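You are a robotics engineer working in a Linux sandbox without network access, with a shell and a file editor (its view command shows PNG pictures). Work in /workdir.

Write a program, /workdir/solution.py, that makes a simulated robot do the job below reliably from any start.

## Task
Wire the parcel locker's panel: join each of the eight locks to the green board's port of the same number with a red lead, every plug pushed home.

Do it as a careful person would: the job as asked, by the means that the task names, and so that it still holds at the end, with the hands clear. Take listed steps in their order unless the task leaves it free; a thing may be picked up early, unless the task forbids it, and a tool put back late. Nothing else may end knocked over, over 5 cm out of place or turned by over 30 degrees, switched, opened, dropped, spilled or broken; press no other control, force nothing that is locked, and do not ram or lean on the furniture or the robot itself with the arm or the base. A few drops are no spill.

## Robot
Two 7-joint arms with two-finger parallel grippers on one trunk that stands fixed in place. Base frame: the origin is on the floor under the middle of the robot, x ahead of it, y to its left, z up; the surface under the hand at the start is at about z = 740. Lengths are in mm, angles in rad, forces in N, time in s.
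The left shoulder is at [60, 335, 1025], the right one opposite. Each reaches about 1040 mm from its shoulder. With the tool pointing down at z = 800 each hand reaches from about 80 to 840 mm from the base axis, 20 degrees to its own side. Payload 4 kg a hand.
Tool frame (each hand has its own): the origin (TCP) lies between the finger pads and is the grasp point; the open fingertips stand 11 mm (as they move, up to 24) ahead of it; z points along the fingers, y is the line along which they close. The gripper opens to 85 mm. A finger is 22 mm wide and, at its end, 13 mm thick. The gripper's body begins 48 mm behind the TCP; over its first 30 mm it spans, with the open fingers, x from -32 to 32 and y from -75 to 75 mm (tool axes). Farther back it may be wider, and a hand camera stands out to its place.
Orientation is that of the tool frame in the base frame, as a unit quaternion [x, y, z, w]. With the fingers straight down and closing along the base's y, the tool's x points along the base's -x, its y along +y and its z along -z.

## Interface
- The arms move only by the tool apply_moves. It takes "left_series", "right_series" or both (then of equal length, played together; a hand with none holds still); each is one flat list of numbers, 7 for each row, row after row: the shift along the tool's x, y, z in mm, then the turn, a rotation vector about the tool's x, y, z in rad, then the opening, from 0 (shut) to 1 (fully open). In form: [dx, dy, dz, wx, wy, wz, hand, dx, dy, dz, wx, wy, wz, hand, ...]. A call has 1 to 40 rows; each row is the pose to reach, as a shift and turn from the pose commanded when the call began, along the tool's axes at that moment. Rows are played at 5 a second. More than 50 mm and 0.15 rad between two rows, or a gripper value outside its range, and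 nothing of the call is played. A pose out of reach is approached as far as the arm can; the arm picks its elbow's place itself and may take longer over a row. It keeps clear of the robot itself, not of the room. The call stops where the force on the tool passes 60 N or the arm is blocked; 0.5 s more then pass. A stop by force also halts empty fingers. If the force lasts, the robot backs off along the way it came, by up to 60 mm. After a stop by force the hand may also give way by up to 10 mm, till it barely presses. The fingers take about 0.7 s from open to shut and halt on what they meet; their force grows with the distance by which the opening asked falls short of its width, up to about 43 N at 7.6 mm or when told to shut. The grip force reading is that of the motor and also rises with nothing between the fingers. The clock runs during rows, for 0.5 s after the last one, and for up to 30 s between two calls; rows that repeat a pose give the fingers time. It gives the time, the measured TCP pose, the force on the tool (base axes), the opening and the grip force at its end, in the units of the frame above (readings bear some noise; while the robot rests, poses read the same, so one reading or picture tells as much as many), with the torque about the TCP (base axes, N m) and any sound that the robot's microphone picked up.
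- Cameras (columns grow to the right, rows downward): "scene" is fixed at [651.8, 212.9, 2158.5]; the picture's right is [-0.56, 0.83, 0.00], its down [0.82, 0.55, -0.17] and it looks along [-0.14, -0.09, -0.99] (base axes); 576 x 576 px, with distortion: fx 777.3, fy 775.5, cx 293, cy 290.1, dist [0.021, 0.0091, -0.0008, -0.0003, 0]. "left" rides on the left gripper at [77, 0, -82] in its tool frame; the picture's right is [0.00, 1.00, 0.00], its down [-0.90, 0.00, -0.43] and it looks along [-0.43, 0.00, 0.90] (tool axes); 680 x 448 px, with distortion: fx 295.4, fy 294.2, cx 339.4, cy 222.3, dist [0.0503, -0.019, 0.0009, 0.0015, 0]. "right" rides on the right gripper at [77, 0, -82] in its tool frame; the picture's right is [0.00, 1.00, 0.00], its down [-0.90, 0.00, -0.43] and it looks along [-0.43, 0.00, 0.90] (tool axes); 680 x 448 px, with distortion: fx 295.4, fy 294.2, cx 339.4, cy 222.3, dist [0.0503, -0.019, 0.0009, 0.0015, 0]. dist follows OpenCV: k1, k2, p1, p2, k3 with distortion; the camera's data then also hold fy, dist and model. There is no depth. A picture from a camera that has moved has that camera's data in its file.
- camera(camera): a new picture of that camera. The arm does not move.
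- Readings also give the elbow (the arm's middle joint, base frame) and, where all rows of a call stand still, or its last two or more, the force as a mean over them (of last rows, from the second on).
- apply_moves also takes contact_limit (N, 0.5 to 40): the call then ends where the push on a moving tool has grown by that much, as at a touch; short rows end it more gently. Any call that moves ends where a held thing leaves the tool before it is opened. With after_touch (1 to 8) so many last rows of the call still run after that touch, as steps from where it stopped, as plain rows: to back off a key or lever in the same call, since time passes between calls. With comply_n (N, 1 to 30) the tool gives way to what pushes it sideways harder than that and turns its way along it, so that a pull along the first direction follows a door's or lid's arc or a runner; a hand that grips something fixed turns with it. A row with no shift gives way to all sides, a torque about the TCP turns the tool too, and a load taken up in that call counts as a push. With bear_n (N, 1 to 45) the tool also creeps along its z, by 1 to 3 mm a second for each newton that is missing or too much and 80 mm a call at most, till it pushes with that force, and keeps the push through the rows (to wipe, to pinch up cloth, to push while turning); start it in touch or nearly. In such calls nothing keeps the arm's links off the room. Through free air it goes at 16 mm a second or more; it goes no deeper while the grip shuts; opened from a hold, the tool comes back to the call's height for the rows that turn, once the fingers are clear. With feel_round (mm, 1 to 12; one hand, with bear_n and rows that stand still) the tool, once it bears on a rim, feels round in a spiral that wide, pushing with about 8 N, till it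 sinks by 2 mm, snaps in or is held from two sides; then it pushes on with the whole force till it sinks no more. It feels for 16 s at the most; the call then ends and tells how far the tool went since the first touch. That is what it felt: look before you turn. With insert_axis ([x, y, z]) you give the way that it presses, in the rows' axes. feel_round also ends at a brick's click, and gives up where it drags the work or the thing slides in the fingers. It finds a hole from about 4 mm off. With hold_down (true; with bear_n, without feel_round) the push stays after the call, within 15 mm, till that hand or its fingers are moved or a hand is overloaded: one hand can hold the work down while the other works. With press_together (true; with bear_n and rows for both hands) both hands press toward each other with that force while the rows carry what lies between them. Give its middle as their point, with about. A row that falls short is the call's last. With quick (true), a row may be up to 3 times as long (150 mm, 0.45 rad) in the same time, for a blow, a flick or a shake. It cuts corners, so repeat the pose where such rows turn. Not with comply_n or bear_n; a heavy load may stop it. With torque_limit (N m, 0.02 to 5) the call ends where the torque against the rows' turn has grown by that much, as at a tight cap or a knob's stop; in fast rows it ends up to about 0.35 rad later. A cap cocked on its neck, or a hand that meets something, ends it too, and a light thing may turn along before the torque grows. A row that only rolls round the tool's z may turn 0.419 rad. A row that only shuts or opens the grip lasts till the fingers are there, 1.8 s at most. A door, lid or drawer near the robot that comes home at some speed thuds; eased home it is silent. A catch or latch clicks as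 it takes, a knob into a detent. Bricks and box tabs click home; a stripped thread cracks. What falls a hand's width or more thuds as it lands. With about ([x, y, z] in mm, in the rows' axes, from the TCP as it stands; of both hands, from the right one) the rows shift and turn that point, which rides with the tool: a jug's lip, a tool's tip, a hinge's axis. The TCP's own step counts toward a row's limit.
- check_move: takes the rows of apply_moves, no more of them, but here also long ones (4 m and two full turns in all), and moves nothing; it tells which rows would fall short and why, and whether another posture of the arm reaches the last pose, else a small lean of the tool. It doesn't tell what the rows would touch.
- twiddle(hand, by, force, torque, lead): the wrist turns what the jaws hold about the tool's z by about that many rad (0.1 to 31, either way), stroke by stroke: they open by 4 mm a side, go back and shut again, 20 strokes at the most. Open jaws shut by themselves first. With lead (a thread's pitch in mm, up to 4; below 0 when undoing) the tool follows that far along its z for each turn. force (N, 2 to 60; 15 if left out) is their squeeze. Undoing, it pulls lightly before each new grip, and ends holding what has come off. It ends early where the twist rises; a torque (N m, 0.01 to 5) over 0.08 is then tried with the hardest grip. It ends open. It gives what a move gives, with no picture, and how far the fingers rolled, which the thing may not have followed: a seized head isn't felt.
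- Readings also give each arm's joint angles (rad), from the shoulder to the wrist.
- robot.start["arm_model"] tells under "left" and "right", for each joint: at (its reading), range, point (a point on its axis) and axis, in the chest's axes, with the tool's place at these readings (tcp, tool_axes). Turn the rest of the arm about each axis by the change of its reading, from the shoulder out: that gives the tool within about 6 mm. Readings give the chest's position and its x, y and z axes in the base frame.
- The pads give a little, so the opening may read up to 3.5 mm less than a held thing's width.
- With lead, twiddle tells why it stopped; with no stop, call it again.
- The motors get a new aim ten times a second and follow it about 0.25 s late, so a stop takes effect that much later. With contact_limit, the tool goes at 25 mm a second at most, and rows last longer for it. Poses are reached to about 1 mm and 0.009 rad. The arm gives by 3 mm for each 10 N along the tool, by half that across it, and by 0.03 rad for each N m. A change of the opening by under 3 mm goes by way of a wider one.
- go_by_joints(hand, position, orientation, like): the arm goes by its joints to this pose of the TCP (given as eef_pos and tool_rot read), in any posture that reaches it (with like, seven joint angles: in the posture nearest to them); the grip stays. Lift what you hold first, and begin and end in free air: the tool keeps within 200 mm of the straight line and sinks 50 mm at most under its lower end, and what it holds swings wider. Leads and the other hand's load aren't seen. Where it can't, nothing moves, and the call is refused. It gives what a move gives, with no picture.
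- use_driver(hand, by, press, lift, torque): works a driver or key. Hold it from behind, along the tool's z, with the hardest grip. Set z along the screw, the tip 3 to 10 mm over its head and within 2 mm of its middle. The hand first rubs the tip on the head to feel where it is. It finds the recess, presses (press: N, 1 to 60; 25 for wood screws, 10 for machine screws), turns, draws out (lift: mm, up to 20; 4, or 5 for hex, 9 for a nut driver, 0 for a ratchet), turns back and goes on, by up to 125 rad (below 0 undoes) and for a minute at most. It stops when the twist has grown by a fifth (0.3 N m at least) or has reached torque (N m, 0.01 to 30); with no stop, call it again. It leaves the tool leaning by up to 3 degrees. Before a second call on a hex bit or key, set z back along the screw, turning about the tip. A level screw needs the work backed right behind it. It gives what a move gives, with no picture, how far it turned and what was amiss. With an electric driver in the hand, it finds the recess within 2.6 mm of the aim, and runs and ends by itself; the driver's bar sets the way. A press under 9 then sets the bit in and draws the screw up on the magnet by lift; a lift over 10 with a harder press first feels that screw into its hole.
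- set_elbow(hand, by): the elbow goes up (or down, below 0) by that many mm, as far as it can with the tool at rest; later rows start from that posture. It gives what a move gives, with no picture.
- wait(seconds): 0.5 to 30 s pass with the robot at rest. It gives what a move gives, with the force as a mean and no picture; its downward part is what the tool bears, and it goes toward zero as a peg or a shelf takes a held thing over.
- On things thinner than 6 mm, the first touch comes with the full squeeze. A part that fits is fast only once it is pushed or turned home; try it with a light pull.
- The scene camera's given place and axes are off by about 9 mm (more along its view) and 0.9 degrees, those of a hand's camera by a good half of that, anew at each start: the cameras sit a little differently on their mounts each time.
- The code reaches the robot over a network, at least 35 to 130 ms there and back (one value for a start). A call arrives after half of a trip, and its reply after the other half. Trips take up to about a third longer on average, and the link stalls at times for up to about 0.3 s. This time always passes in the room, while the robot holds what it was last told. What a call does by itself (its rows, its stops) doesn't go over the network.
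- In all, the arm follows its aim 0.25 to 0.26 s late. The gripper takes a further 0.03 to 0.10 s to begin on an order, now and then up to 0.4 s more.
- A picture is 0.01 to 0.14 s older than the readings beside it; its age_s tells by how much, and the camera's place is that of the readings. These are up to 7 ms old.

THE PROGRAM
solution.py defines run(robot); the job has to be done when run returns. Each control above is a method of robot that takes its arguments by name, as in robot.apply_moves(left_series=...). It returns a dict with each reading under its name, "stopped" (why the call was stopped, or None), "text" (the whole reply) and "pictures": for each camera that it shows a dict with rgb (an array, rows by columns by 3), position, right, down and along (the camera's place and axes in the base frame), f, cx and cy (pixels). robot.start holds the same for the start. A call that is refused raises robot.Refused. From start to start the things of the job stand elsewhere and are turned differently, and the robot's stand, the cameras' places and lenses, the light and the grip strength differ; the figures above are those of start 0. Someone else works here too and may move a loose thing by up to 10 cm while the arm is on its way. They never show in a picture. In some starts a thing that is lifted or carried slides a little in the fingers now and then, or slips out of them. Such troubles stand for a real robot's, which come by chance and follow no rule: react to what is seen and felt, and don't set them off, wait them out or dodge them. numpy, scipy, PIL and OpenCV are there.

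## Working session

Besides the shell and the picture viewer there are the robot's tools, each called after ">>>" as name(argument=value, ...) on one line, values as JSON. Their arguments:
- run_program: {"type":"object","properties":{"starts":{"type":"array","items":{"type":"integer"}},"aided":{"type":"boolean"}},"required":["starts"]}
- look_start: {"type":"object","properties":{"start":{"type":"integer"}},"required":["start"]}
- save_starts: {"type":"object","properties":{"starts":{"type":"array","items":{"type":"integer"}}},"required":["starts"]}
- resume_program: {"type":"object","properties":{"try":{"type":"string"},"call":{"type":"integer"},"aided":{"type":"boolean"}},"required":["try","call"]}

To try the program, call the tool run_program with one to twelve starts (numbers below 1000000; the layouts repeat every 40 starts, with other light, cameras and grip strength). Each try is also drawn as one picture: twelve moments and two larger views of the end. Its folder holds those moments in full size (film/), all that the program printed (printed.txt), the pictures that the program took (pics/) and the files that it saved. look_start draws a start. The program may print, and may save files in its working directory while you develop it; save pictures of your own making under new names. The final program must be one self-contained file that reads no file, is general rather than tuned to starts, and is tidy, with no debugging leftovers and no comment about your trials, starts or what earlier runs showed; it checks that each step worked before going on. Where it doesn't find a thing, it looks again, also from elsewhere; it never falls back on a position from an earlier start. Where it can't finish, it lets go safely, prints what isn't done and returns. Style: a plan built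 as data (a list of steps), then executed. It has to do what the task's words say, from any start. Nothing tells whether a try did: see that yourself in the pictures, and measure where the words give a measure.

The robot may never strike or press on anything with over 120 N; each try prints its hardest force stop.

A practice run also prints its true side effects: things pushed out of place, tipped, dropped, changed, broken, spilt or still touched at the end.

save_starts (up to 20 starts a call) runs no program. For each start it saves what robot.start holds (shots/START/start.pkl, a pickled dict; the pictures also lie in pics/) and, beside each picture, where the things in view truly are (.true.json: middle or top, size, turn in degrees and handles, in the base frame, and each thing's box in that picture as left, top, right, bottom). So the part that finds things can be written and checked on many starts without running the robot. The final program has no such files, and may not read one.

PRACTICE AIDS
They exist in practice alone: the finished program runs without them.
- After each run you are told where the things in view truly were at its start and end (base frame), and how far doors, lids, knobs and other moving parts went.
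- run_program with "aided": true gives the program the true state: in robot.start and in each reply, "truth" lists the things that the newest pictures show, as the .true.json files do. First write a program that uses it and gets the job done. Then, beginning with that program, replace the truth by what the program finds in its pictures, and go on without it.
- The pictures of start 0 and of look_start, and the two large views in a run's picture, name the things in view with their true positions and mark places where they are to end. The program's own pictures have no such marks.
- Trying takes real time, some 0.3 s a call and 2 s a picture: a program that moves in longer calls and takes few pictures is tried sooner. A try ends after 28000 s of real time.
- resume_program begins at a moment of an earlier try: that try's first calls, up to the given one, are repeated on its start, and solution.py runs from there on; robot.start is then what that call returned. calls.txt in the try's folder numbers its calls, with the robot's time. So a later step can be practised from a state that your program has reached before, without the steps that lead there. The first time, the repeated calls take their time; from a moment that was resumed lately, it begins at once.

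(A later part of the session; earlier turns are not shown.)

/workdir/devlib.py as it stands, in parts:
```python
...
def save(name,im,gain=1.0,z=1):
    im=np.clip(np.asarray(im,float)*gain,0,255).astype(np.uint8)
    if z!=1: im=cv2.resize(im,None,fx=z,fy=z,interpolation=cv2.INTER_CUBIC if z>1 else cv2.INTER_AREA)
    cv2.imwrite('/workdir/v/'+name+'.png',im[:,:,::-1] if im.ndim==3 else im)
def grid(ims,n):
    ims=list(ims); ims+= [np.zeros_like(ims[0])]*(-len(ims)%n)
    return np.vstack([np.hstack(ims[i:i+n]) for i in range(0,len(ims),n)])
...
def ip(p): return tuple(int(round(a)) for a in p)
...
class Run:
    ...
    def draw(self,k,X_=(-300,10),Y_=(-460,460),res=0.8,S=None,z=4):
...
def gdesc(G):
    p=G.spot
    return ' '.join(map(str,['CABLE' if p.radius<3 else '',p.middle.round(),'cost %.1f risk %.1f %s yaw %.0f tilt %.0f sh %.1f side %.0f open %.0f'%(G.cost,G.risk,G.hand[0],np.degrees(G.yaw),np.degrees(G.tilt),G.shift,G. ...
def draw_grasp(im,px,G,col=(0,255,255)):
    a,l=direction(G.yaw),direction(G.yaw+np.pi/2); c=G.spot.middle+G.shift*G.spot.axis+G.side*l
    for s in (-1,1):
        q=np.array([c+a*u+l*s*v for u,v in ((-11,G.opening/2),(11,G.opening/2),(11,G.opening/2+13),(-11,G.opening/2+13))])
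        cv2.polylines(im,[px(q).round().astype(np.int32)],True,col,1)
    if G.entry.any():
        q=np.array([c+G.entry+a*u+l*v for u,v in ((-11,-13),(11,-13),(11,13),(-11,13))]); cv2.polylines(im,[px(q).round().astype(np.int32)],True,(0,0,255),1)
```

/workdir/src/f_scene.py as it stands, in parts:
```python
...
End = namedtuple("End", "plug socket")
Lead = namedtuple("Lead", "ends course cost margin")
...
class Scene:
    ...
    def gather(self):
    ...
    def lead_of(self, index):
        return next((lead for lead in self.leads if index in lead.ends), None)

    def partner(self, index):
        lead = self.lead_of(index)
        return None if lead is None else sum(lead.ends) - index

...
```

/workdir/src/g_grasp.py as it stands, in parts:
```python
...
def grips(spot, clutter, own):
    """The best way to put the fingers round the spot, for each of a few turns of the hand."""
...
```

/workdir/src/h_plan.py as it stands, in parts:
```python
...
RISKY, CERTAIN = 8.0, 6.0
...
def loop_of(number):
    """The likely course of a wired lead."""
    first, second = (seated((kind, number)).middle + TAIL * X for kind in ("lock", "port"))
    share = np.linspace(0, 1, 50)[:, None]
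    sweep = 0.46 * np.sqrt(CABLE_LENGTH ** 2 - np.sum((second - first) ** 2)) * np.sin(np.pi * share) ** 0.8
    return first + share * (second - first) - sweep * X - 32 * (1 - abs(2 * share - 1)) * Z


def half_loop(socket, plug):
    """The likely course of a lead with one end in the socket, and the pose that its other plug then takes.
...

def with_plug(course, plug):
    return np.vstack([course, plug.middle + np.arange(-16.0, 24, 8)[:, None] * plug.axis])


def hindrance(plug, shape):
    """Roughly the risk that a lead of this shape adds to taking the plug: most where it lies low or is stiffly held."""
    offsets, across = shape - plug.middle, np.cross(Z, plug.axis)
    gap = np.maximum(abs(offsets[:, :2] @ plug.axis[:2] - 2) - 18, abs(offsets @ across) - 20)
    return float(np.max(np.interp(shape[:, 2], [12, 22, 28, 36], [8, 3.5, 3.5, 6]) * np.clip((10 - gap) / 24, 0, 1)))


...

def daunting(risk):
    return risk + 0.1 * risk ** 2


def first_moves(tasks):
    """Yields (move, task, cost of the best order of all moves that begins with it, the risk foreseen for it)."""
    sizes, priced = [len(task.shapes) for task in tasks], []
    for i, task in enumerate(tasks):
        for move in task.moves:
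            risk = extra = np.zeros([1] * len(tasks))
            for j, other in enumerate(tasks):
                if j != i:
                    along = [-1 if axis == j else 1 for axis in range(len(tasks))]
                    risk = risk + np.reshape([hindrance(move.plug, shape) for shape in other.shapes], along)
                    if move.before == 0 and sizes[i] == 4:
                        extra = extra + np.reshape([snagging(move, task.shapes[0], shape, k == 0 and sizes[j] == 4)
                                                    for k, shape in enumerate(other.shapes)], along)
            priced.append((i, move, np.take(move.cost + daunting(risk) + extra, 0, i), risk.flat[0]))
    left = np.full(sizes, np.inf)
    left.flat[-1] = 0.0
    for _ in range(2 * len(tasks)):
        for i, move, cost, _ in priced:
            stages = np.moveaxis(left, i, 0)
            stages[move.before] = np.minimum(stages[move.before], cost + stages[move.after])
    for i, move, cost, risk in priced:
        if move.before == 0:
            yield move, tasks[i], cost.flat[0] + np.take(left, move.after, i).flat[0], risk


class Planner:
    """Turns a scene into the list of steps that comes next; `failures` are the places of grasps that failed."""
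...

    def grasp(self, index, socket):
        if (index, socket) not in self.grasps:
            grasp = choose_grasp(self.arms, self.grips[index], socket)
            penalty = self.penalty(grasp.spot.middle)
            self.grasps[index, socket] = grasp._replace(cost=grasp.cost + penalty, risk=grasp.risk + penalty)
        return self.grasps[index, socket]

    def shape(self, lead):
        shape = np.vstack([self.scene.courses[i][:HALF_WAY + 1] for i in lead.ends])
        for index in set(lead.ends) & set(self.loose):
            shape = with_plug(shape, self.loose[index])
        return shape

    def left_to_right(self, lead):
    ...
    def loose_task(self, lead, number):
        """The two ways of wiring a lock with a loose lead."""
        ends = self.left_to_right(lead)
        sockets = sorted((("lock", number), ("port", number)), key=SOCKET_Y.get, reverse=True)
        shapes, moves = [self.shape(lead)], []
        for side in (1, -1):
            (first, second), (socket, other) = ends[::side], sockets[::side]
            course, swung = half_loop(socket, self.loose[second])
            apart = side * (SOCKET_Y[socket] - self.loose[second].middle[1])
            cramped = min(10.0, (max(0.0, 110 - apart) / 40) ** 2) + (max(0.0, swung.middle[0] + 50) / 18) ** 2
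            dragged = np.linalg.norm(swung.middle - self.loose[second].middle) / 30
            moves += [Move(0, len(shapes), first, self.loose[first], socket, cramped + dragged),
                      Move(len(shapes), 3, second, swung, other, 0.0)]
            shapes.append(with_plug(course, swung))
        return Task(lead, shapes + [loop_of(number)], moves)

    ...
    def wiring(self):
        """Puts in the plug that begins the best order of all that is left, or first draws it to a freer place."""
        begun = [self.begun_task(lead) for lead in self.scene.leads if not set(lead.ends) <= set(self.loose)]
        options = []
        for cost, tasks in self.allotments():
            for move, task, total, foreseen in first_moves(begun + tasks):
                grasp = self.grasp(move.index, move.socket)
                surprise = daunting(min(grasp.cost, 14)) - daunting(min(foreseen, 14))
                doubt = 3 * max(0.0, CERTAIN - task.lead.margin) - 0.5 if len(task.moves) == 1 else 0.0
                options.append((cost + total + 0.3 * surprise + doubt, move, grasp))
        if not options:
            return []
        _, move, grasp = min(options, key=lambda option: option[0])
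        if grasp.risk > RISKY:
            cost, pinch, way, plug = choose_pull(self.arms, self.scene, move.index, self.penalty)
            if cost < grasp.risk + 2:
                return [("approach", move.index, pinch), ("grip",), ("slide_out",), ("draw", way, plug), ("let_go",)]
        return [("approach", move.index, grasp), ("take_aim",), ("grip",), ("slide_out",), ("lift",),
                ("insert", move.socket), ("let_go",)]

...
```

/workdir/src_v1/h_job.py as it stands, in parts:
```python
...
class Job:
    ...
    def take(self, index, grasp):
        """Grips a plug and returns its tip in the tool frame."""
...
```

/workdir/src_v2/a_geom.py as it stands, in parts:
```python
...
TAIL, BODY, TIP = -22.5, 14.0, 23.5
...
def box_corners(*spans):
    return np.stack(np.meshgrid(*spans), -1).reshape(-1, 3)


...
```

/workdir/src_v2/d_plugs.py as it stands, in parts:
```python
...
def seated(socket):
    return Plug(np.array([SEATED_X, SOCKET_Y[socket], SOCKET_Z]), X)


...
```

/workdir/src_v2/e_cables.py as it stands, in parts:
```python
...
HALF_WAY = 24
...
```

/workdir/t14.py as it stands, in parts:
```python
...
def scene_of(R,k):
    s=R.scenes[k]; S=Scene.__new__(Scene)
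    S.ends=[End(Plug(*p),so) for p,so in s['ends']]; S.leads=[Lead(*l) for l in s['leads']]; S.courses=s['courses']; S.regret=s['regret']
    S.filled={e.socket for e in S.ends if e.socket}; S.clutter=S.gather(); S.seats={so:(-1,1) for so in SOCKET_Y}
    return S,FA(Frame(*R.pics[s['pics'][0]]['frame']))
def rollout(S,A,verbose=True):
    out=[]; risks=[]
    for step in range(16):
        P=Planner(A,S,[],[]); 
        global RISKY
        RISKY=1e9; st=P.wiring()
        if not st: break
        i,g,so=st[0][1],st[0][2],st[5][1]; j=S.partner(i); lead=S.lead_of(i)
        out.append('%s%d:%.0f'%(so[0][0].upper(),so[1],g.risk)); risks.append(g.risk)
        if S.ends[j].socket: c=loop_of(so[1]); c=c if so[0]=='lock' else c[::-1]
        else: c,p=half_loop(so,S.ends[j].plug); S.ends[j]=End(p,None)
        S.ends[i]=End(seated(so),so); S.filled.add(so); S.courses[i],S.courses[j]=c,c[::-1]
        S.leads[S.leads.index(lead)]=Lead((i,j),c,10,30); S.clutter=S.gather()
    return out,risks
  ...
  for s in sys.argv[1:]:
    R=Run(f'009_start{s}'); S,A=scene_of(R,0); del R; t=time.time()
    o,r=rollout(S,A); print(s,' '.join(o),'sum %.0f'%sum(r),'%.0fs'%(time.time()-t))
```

```bash
cd /workdir && sed -i 's/        global RISKY//; s/        RISKY=1e9; st=P.wiring()/        import devlib; devlib.RISKY=1e9; st=P.wiring()/' t14.py && python3 t14.py 0 1 2 3 4 5 6 7 8 9 10 22
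```

```text
0 L6:0 L5:0 P7:0 P8:0 L3:0 L4:0 P4:0 P3:0 P2:0 L2:0 P1:0 L1:0 P5:0 L8:0 P6:29 L7:2 sum 31 18s
1 L3:0 L5:0 P5:0 L4:0 P3:0 P4:0 P6:0 P7:0 L6:0 L7:0 P2:0 L2:0 P1:0 L1:0 P8:0 L8:0 sum 0 22s
2 P7:0 P6:0 L6:0 P8:0 L7:0 L5:1 P5:0 L8:0 L3:0 L4:0 P3:0 P4:0 P2:0 L2:0 P1:0 L1:0 sum 1 18s
3 L6:0 P3:0 P2:0 L3:0 L2:0 L4:0 P1:0 L1:0 L5:0 P5:0 P6:0 P7:0 L7:0 P4:0 P8:0 L8:0 sum 1 17s
4 L6:0 L5:0 P5:0 P6:0 P7:0 L7:0 P8:0 L8:0 L3:0 L4:0 P4:0 P3:0 P2:0 L2:0 P1:0 L1:0 sum 0 18s
5 L2:0 L7:0 L6:0 P7:0 P6:0 P8:0 L8:0 L4:0 P4:0 P3:0 L3:0 P2:0 P1:0 L1:0 L5:16 P5:0 sum 16 18s
6 L7:0 L2:0 L3:0 L4:0 P2:0 P4:0 P3:0 P1:0 L1:0 P5:0 P6:0 L5:0 P7:2 L6:0 P8:0 L8:0 sum 2 14s
7 L5:0 P5:0 P2:0 P6:0 L3:0 L4:0 P7:0 L6:0 L7:0 P8:0 L8:0 P3:0 P1:0 L1:0 L2:0 P4:32 sum 32 14s
8 L8:0 P7:0 L6:0 P2:0 L1:0 L3:0 P1:0 L4:0 P3:0 P4:0 L5:0 P6:0 P5:0 P8:0 L7:0 L2:33 sum 33 12s
9 P6:0 P7:0 L6:0 L7:0 L5:1 P5:0 L3:0 P8:0 L8:0 L4:0 P4:0 P3:0 P2:0 L2:0 P1:0 L1:0 sum 1 16s
10 L6:0 L5:0 P6:0 P5:0 P7:0 L7:0 P8:0 L8:0 P4:0 P3:0 L4:0 P2:0 L3:0 L2:0 P1:0 L1:0 sum 1 14s
22 L7:0 L2:0 P3:0 L4:0 P2:0 P4:0 L6:0 P6:0 P5:6 P7:2 L5:0 P8:0 L8:0 L3:9 P1:0 L1:0 sum 17 13s
```

```bash
cd /workdir && cat > t15.py <<'E'
from t14 import *
import devlib; devlib.RISKY=1e9
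ims=[]
for s in sys.argv[1:]:
    R=Run(f'009_start{s}'); S,A=scene_of(R,0); im0=R.draw(0,(-330,10),(-460,460),1.5); del R
    px=lambda p:np.stack([(460-np.asarray(p)[...,1])/1.5,(10-np.asarray(p)[...,0])/1.5],-1)
    for step in range(16):
        P=Planner(A,S,[],[]); st=P.wiring()
        i,g,so=st[0][1],st[0][2],st[5][1]; j=S.partner(i); lead=S.lead_of(i)
        if g.risk>8:
            print(s,so,gdesc(g),[round(hindrance(S.ends[i].plug,P.shape(l)),1) for l in S.leads if l is not lead],'min grip risk',min(x.risk for x in P.grips[i]))
            im=np.full_like(im0,255)
            for c in S.courses: cv2.polylines(im,[px(c[:26]).astype(np.int32)],False,(200,0,0),1)
            for e in S.ends: cv2.line(im,ip(px(e.plug.middle-20*e.plug.axis)),ip(px(e.plug.middle+20*e.plug.axis)),(0,0,0),4)
            draw_grasp(im,px,g,(0,0,255)); ims+=[im0,im]; break
        if S.ends[j].socket: c=loop_of(so[1]); c=c if so[0]=='lock' else c[::-1]
        else: c,p=half_loop(so,S.ends[j].plug); S.ends[j]=End(p,None)
        S.ends[i]=End(seated(so),so); S.filled.add(so); S.courses[i],S.courses[j]=c,c[::-1]
        S.leads[S.leads.index(lead)]=Lead((i,j),c,10,30); S.clutter=S.gather()
save('a',grid(ims,2))
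E
python3 t15.py 0 5 7 8
```

```text
0 ('port', 6)  [ -25. -154.    6.] cost 29.2 risk 29.1 r yaw 10 tilt 10 sh -5.0 side 0 open 25 [0. 0.] [2.8, 0.0, 0.0, 0.0, 0.0, 0.0, 0.0] min grip risk 28.92561346869038
5 ('lock', 5)  [-101.  -34.    7.] cost 16.0 risk 15.8 r yaw -25 tilt 10 sh -5.0 side 0 open 21 [0. 0.] [0.0, 0.0, 0.0, 0.0, 0.0, 0.7, 0.0] min grip risk 15.75
7 ('port', 4)  [-25.  67.   6.] cost 32.7 risk 32.0 l yaw -1 tilt 10 sh -5.0 side 0 open 25 [0. 0.] [0.0, 0.0, 0.0, 2.9, 0.0, 0.0, 2.7] min grip risk 32.0
8 ('lock', 2)  [-37. 430.   6.] cost 35.4 risk 32.6 l yaw 85 tilt 6 sh -5.0 side 0 open 30 [0. 0.] [0.0, 0.0, 0.0, 0.0, 0.0, 0.0, 0.0] min grip risk 0.0
```

View /workdir/v/a.png

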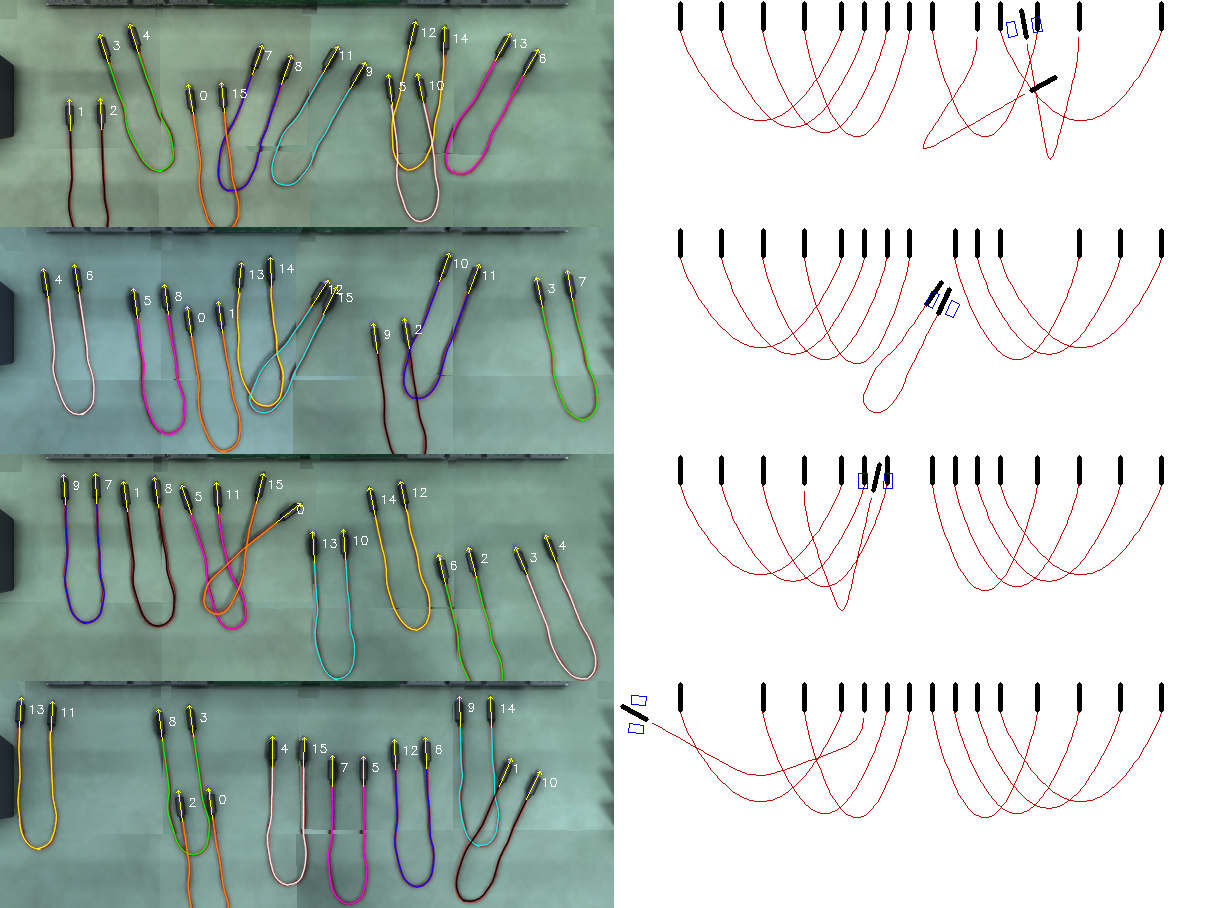

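```bash
cd /workdir && python3 - <<'E'
def sub(f,a,b,n=1):
    s=open(f).read(); assert s.count(a)>=1,(f,a); open(f,'w').write(s.replace(a,b) if n==0 else s.replace(a,b,n))
f='src/h_plan.py'
sub(f,'''def with_plug(course, plug):
    return np.vstack([course, plug.middle + np.arange(-16.0, 24, 8)[:, None] * plug.axis])
''','''def shape_of(course, *plugs):
    """Points on a lead's cable and on the flanks of its plugs."""
    flanks = box_corners(np.arange(-14.0, 15, 7), [-5, 5], [0])
    return np.vstack([course] + [middle + flanks @ [axis, np.cross(Z, axis), Z] for middle, axis in plugs])
''')
sub(f,'''    return float(np.max(np.interp(shape[:, 2], [12, 22, 28, 36], [8, 3.5, 3.5, 6]) * np.clip((10 - gap) / 24, 0, 1)))''',
'''    weights = np.interp(shape[:, 2], [12, 22], [8.0, 3.5]) + np.interp(shape[:, 0], [-75, -40, -28], [0, 3, 18]) * (shape[:, 2] > 22)
    return float(np.max(weights * np.clip((10 - gap) / 24, 0, 1)))''')
sub(f,'''        shape = np.vstack([self.scene.courses[i][:HALF_WAY + 1] for i in lead.ends])
        for index in set(lead.ends) & set(self.loose):
            shape = with_plug(shape, self.loose[index])
        return shape
''','''        return shape_of(np.vstack([self.scene.courses[i][:HALF_WAY + 1] for i in lead.ends]),
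                        *(self.scene.ends[i].plug for i in lead.ends))
''')
sub(f,'''shapes.append(with_plug(course, swung))''','''shapes.append(shape_of(course, seated(socket), swung))''')
sub(f,'''    """The likely course of a wired lead."""
    first, second = (seated((kind, number)).middle + TAIL * X for kind in ("lock", "port"))
''','''    """The likely shape of a wired lead."""
    plugs = seated(("lock", number)), seated(("port", number))
    first, second = (plug.middle + TAIL * X for plug in plugs)
''')
sub(f,'''    return first + share * (second - first) - sweep * X - 32 * (1 - abs(2 * share - 1)) * Z''','''    return shape_of(first + share * (second - first) - sweep * X - 32 * (1 - abs(2 * share - 1)) * Z, *plugs)''')
sub(f,'''def first_moves(tasks):
    """Yields (move, task, cost of the best order of all moves that begins with it, the risk foreseen for it)."""''','''def first_moves(tasks, present_risk):
    """Yields (move, task, cost of the best order of all moves that begins with it).

    `present_risk` rates a move that can be made now; what the other leads' shapes do not explain of it stays with it.
    """''')
sub(f,'''            priced.append((i, move, np.take(move.cost + daunting(risk) + extra, 0, i), risk.flat[0]))''','''            if move.before == 0:
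                risk = risk + max(0.0, present_risk(move) - risk.flat[0])
            priced.append((i, move, np.take(move.cost + risk + 0.1 * risk ** 2 + extra, 0, i)))''')
sub(f,'''def daunting(risk):
    return risk + 0.1 * risk ** 2


''','')
sub(f,'for i, move, cost, _ in priced','for i, move, cost in priced')
sub(f,'''    for i, move, cost, risk in priced:''','''    for i, move, cost in priced:''')
sub(f,'''.flat[0], risk

''','''.flat[0]

''')
sub(f,'''            for move, task, total, foreseen in first_moves(begun + tasks):
                grasp = self.grasp(move.index, move.socket)
                surprise = daunting(min(grasp.cost, 14)) - daunting(min(foreseen, 14))
                doubt = 3 * max(0.0, CERTAIN - task.lead.margin) - 0.5 if len(task.moves) == 1 else 0.0
                options.append((cost + total + 0.3 * surprise + doubt, move, grasp))
        if not options:
            return []
        _, move, grasp = min(options, key=lambda option: option[0])
''','''            for move, task, total in first_moves(begun + tasks, lambda move: min(self.grasp(move).cost, 14)):
                doubt = 3 * max(0.0, CERTAIN - task.lead.margin) - 0.3 if len(task.moves) == 1 else 0.0
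                options.append((cost + total + doubt + 0.05 * min(self.grasp(move).cost, 14), move))
        if not options:
            return []
        _, move = min(options, key=lambda option: option[0])
        grasp = self.grasp(move)
''')
sub(f,'''    def grasp(self, index, socket):
        if (index''','''    def grasp(self, move):
        index, socket = move.index, move.socket
        if (index''')
sub(f,'''            cramped = min(10.0, (max(0.0, 110 - apart) / 40) ** 2) + (max(0.0, swung.middle[0] + 50) / 18) ** 2
''','''            cramped = np.array([(110 - apart) / 40, (swung.middle[0] + 50) / 18, (abs(swung.middle[1]) - 385) / 14])
''')
sub(f,'socket, cramped + dragged)','socket, np.sum(cramped.clip(0, 3.2) ** 2) + dragged)')
E
sed -i 's/c=loop_of(so\[1\]);/c=loop_of(so[1])[:50];/' t14.py t15.py; python3 t14.py 0 1 2 3 4 5 6 7 8 9 10 22
```

```text
0 P7:0 P4:0 P3:0 L4:0 P2:0 L2:0 L3:0 P6:2 P8:0 L7:0 L5:0 P5:1 L6:1 L8:0 P1:0 L1:0 sum 4 22s
1 L3:0 L4:0 P3:0 L8:0 L7:0 L6:0 P8:0 L5:0 P6:0 P5:0 P4:0 P7:4 P2:0 L2:0 P1:0 L1:0 sum 4 19s
2 P7:0 P6:0 L6:0 P8:0 L7:0 L8:0 L3:0 L5:1 P5:0 L4:0 P3:0 P4:0 P2:0 L2:0 P1:0 L1:0 sum 1 17s
3 L6:0 P3:0 P2:0 L3:0 L2:0 P1:0 L1:0 L4:0 L5:0 P6:0 P5:0 P4:0 P7:0 L7:0 P8:0 L8:0 sum 1 15s
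4 L6:0 L5:0 P5:0 P6:0 P4:0 P7:0 L7:0 P8:0 L8:0 L3:0 P3:0 L4:0 P2:0 L2:0 P1:0 L1:0 sum 0 16s
5 L2:0 L3:0 L7:0 L6:0 P7:0 P8:0 L8:0 L5:16 P5:0 P6:0 L4:0 P4:0 P3:0 P2:0 P1:0 L1:0 sum 16 16s
6 L7:0 L2:0 L3:0 L4:0 P2:0 P4:0 P3:0 P1:0 L1:0 P5:0 P6:0 L5:0 P7:2 L6:0 P8:0 L8:0 sum 2 17s
7 P6:0 P7:0 L6:0 L7:0 P4:0 P2:0 L3:0 L4:0 P3:0 L5:0 P5:0 P1:0 L2:0 L1:0 P8:0 L8:0 sum 1 18s
8 L8:0 P2:0 L1:0 L3:0 P1:0 L4:0 P3:0 P4:0 L5:0 P5:0 P6:0 P7:0 P8:0 L7:0 L6:1 L2:33 sum 34 16s
9 P5:0 L6:0 L5:0 P6:0 L7:0 P7:1 L3:0 P8:0 L8:0 L4:0 P4:0 P3:0 P2:0 L2:0 P1:0 L1:0 sum 1 19s
10 L6:0 L5:0 P6:0 P5:0 L4:0 P3:0 P4:1 P2:0 L2:0 L3:0 P1:0 L1:0 P7:0 L7:0 P8:0 L8:0 sum 1 21s
22 P3:0 L2:0 L3:0 P2:5 P1:0 L1:0 L7:0 L6:6 L5:0 P6:0 P5:0 P7:2 P8:0 L8:0 L4:6 P4:0 sum 19 23s
```

```bash
cd /workdir && wc -l src/*.py dev.py && cat src/i_job.py
```

```text
  128 src/a_geom.py
  144 src/b_panel.py
  123 src/c_arms.py
  185 src/d_plugs.py
  124 src/e_cables.py
  129 src/f_scene.py
  218 src/g_grasp.py
  222 src/h_plan.py
  255 src/i_job.py
   69 dev.py
 1597 total


# ---------------------------------------------------------------- the job

# Camera places (x, y, z, yaw, tilt) of the left hand; the right hand's are mirrored.
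SEARCH_VIEWS = [(330, 230, 1200, 0, 15), (420, 300, 1260, -15, 5)]
CALIBRATION_VIEWS = [(-190, 220, 200, 0, 18), (-125, 130, 200, 40, 10), (-140, 290, 200, -30, 10), (-110, 250, 215, 0, -3)]
# Camera places (x, left y, right y, z, tilt) of both hands, and how they are shifted for further looks.
SURVEY_VIEWS = [(-300, 330, -110, 300, -3), (-300, 110, -330, 300, -3), (-172, 110, -330, 230, 0), (-172, 330, -110, 230, 0)]
SURVEY_SHIFTS = [(0, 0, 0), (35, 45, -15), (-45, -45, 10), (60, -25, 50)]
CARRY_Z, HOVER_Z, CLEAR_Z = 62.0, 70.0, 125.0
MOST_ROUNDS = 60


class Trouble(Exception):
    """A step did not work; the message says what was noticed."""


class Job:
    """The steps that a plan can name."""

    def __init__(self, robot):
        self.arms = Arms(robot)
        self.scene, self.filled = None, set()
        self.failures, self.pressed = [], []
        self.index = self.grasp = self.held = None
        self.shut = self.firm = False

    def execute(self, steps):
        for name, *arguments in steps:
            getattr(self, name)(*arguments)

    def go(self, waypoints, trouble, **options):
        stopped = self.arms.move({self.grasp.hand: waypoints}, **options)
        if stopped:
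            raise Trouble(f"{trouble} ({stopped})")

    # -- looking

    def visit(self, place):
        """Takes both cameras to mirrored places and returns their pictures in the base frame."""
        arms, (x, y, z, yaw, tilt) = self.arms, place
        arms.move({hand: [arms.eye(hand, x, SIDE[hand] * y, z, SIDE[hand] * yaw, tilt)] for hand in HANDS})
        return [(hand, arms.look(hand, Frame())) for hand in HANDS]

    def straighten(self):
        for hand in HANDS:
            if self.arms.twisted(hand):
                self.arms.move({hand: [(self.arms.aim(hand)[0] + 80 * Z * (self.arms.aim(hand)[0][2] < 180), None, None)]})
                self.arms.unwind(hand, self.arms.eye(hand, -250, SIDE[hand] * 260, 380))

    def find_bench(self):
        arms = self.arms
        for place in [None] + SEARCH_VIEWS:
            arms.frame = Frame()
            panel, score = find_panel([view for _, view in self.visit(place)] if place else
                                      [View(arms.robot.start["pictures"][hand]) for hand in HANDS])
            if score > 0.45:
                arms.frame = panel
                self.straighten()
                found = calibrate([shot for place in CALIBRATION_VIEWS for shot in self.visit(place)], panel)
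                if found:
                    arms.frame, arms.mount = found
                    return
        raise Trouble("the panel was not found")

    def survey(self, attempt=0):
        arms, views = self.arms, []
        dx, dy, dz = SURVEY_SHIFTS[attempt]
        self.straighten()
        for x, left, right, z, tilt in SURVEY_VIEWS:
            arms.move({hand: [arms.eye(hand, x + dx, y + dy, z + dz, 0, tilt)] for hand, y in zip(HANDS, (left, right))})
            views += [add_shades(arms.look(hand)) for hand in HANDS]
        self.scene = Scene(views + (self.scene.views[:len(views)] if attempt else []), self.filled, self.scene)
        self.filled = set(self.scene.filled)

    # -- taking hold

    def approach(self, index, grasp):
        """Brings the shut fingers over the spot, and the other hand out of the way."""
        self.index, self.grasp = index, grasp
        arms, hand, other = self.arms, grasp.hand, HANDS[grasp.hand == "left"]
        above, axes = grasp_pose(grasp, max(HOVER_Z, skim_of(grasp.spot) + 25))
        between = (arms.aim(hand)[0] + above) / 2 * [1, 1, 0] + 150 * Z
        stopped = arms.move({hand: [(between, tool_axes(grasp.yaw / 2, grasp.tilt / 2), 2.0), (above, axes, None)],
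                             other: [arms.eye(other, -260, SIDE[other] * 370, 290)]})
        if stopped:
            raise Trouble(f"the hand did not get over the lead ({stopped})")

    def take_aim(self):
        """Checks from close by that the plug is still there, and finds its pose more exactly."""
        plug, close = self.scene.ends[self.index].plug, add_shades(self.arms.look(self.grasp.hand))
        seen = fit_plug([close], plug, hold=(0, 0, 200, 0, 200))
        if plug_score([close], seen) < 0.4 or np.linalg.norm(seen.middle - plug.middle) > 5:
            raise Trouble("the plug is not where it was seen")
        plug = fit_plug(showing(self.scene.views, plug.middle) + [close, close], plug)
        self.grasp = self.grasp._replace(spot=Spot(*plug, PLUG_RADIUS))

    def grip(self):
        """Combs in to the spot, feels for the table beside it and shuts the fingers."""
        arms, grasp, hand, spot = self.arms, self.grasp, self.grasp.hand, self.grasp.spot
        sag = (arms.aim(hand)[0] - arms.pose(hand)[0]) * [0.5, 0.5, 0]
        position, axes = grasp_pose(grasp)
        skim = grasp_pose(grasp, skim_of(spot))[0] + sag
        above = (skim + grasp.entry) * [1, 1, 0] + arms.aim(hand)[0] * Z
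        self.go([(above, axes, None), (skim + grasp.entry + 8 * Z, None, None)], "the way down is blocked", step=25)
        self.go([(skim + grasp.entry, None, None), (skim, None, None)] + [(None, None, grasp.opening)] * 2,
                "the way to the lead is blocked", step=10)
        arms.move({hand: [(position + sag - 5 * lying(spot) * Z, None, None)]}, step=4, contact_limit=5)
        short = arms.pose(hand)[0][2] - position[2]
        if short > 7:
            raise Trouble("a finger landed on something")
        self.shut, self.firm = True, short < 1.8
        arms.move({hand: [(None, None, 0.0)] * 3})
        if spot.radius == PLUG_RADIUS:
            if abs(arms.opening(hand) - PLUG_WIDTH) > 1.5:
                raise Trouble("the fingers did not get the plug alone")
            position, axes = arms.pose(hand)
            middle = spot.middle + Z * (PLUG_RADIUS - spot.middle[2]) * lying(spot)
            along = direction(grasp.yaw, pitch_of(spot) + 0.02 * (not lying(spot) and self.scene.ends[self.index].socket is None))
            self.held = Plug((middle - position) @ axes * [1, 0, 1], unit(along @ axes * [1, 0, 1]))

    def slide_out(self):
        """Leaves by the way that the fingers came, from under the hanging cables."""
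        start = self.arms.aim(self.grasp.hand)[0] + 6 * Z
        if self.grasp.entry.any():
            self.go([(start, None, None), (start + self.grasp.entry, None, None)], "the lead is caught", step=10)

    def lift(self):
        """Raises the plug over the other leads and checks that none of them has come up with it."""
        arms, hand = self.arms, self.grasp.hand
        start, axes = arms.aim(hand)
        raised = start + Z * max(0.0, CARRY_Z - (start + axes @ self.held.middle)[2])
        self.go([(start + 12 * Z, None, None), (raised + X * min(0.0, -60 - start[0]), None, None)],
                "the plug could not be lifted", step=20)
        position, axes = arms.pose(hand)
        if crossed(arms.look(hand), Plug(position + axes @ self.held.middle, axes @ self.held.axis)):
            arms.move({hand: [(raised, None, None), (start + 25 * Z, None, None)]}, step=25)
            arms.move({hand: [(start - 8 * Z, None, None)]}, step=5, contact_limit=5)
            self.failures.append(start + axes @ self.held.middle)
            self.held = None
            raise Trouble("another cable lies over the plug")
        if not self.firm:
            raise Trouble("the plug is held too high to be put in")

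    # -- working with the lead

    def insert(self, socket):
        arms, hand = self.arms, self.grasp.hand
        axes = tool_axes(0.0, np.arcsin(self.held.axis[2]))
        tip = self.held.middle + TIP * self.held.axis

        def at(x, z=SOCKET_Z):
            return np.array([x, SOCKET_Y[socket], z]) - axes @ tip

        self.go([(at(-25, CARRY_Z), axes, None), (at(-12), None, None), (at(-4), None, None)],
                "the plug did not get to the socket", step=25)
        position, turned = arms.pose(hand)
        error = (position + turned @ tip - at(0) - axes @ tip) * [0, 1, 1]
        self.go([(at(-3) - error, None, None)], "the plug did not get to the socket")
        arms.heard = ""
        self.filled.add(socket)
        arms.move({hand: [(at(26) - error, None, None)]}, step=2, contact_limit=18)
        if "snap" not in arms.heard:
            self.go([(at(-20) - error, axes, None)], "the plug did not come out again", step=10)
            self.filled.remove(socket)
            raise Trouble("the plug did not snap home")
        arms.move({hand: [(arms.pose(hand)[0] - 0.5 * X, axes, None)]})
        self.scene.ends[self.index] = End(seated(socket), socket)

    def press(self, socket):
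        arms, hand = self.arms, self.grasp.hand
        self.pressed.append(socket)
        arms.move({hand: [(arms.aim(hand)[0] + 25 * X, None, None)]}, step=2, contact_limit=18)
        arms.move({hand: [(arms.pose(hand)[0] - 0.5 * X, None, None)]})

    def unplug(self, socket):
        self.go([(self.arms.aim(self.grasp.hand)[0] - 35 * X, None, None)], "the plug did not come out", step=4)
        self.filled.remove(socket)

    def draw(self, way, plug):
        """Draws the pinched cable over the table, and its plug after it."""
        arms, hand = self.arms, self.grasp.hand
        start = arms.aim(hand)[0] * [1, 1, 0] + grasp_pose(self.grasp, skim_of(self.grasp.spot))[0] * Z
        arms.move({hand: [(start, None, None), (start + way, None, None)]}, step=5, contact_limit=6)
        self.failures.append(self.grasp.spot.middle)
        self.scene.ends[self.index] = End(plug, None)

    def lay_down(self):
        """Lays the held plug on a free part of the table."""
        arms, hand = self.arms, self.grasp.hand
        start, axes = arms.aim(hand)
        offset, axis = axes @ self.held.middle, axes @ self.held.axis
        berth = free_berth(self.scene, self.index, start + offset, heading_of(Plug(None, axis)))
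        level = Z * max(start[2], CARRY_Z - offset[2])
        arms.move({hand: [(start * [1, 1, 0] + level, None, None), ((berth - offset) * [1, 1, 0] + level, None, None),
                          (berth - offset + 20 * Z, None, None)]}, step=25)
        arms.move({hand: [(arms.aim(hand)[0] * [1, 1, 0] + (berth - offset - 3 * Z) * Z, None, None)]}, step=5, contact_limit=5)
        self.scene.ends[self.index] = End(Plug(berth, axis), None)
        self.let_go()

    def let_go(self):
        """Opens the fingers just enough and goes straight up."""
        arms, hand = self.arms, self.grasp.hand
        opening = max(22.0, arms.opening(hand) + 9 * self.shut)
        position = arms.aim(hand)[0]
        self.shut, self.held = False, None
        arms.move({hand: [(None, None, min(opening, FULL_OPENING))] * 3
                   + [(position + Z * max(0.0, CLEAR_Z - position[2]), None, None)]}, step=30)

    def recover(self):
        self.failures.append(self.grasp.spot.middle)
        if self.held and self.arms.opening(self.grasp.hand) > PLUG_WIDTH - 4:
            self.lay_down()
        else:
            self.let_go()

    # -- the whole job

    def undone(self):
        if self.scene is None:
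            return list(LOCK_Y)
        return [n for n in LOCK_Y if not self.scene.wired(n)]

    def wire(self):
        """Plans and executes one plug's steps at a time, with a new survey after each, till all locks are wired."""
        attempt = 0
        for _ in range(MOST_ROUNDS):
            self.survey(attempt)
            steps = Planner(self.arms, self.scene, self.failures, self.pressed).steps()
            if steps:
                attempt = 0
                try:
                    self.execute(steps)
                except Trouble:
                    self.recover()
            elif self.undone() and attempt + 1 < len(SURVEY_SHIFTS):
                attempt += 1
            else:
                return

    def park(self):
        self.arms.move({hand: [self.arms.eye(hand, -280, SIDE[hand] * 280, 340)] for hand in HANDS})


PLAN = [("find_bench",), ("wire",), ("park",)]


def run(robot):
    job = Job(robot)
    try:
        job.execute(PLAN)
    except Trouble as trouble:
        print(f"Stopped: {trouble}.")
    print(f"Not wired: locks {job.undone()}." if job.undone() else "All eight locks are wired.")
```

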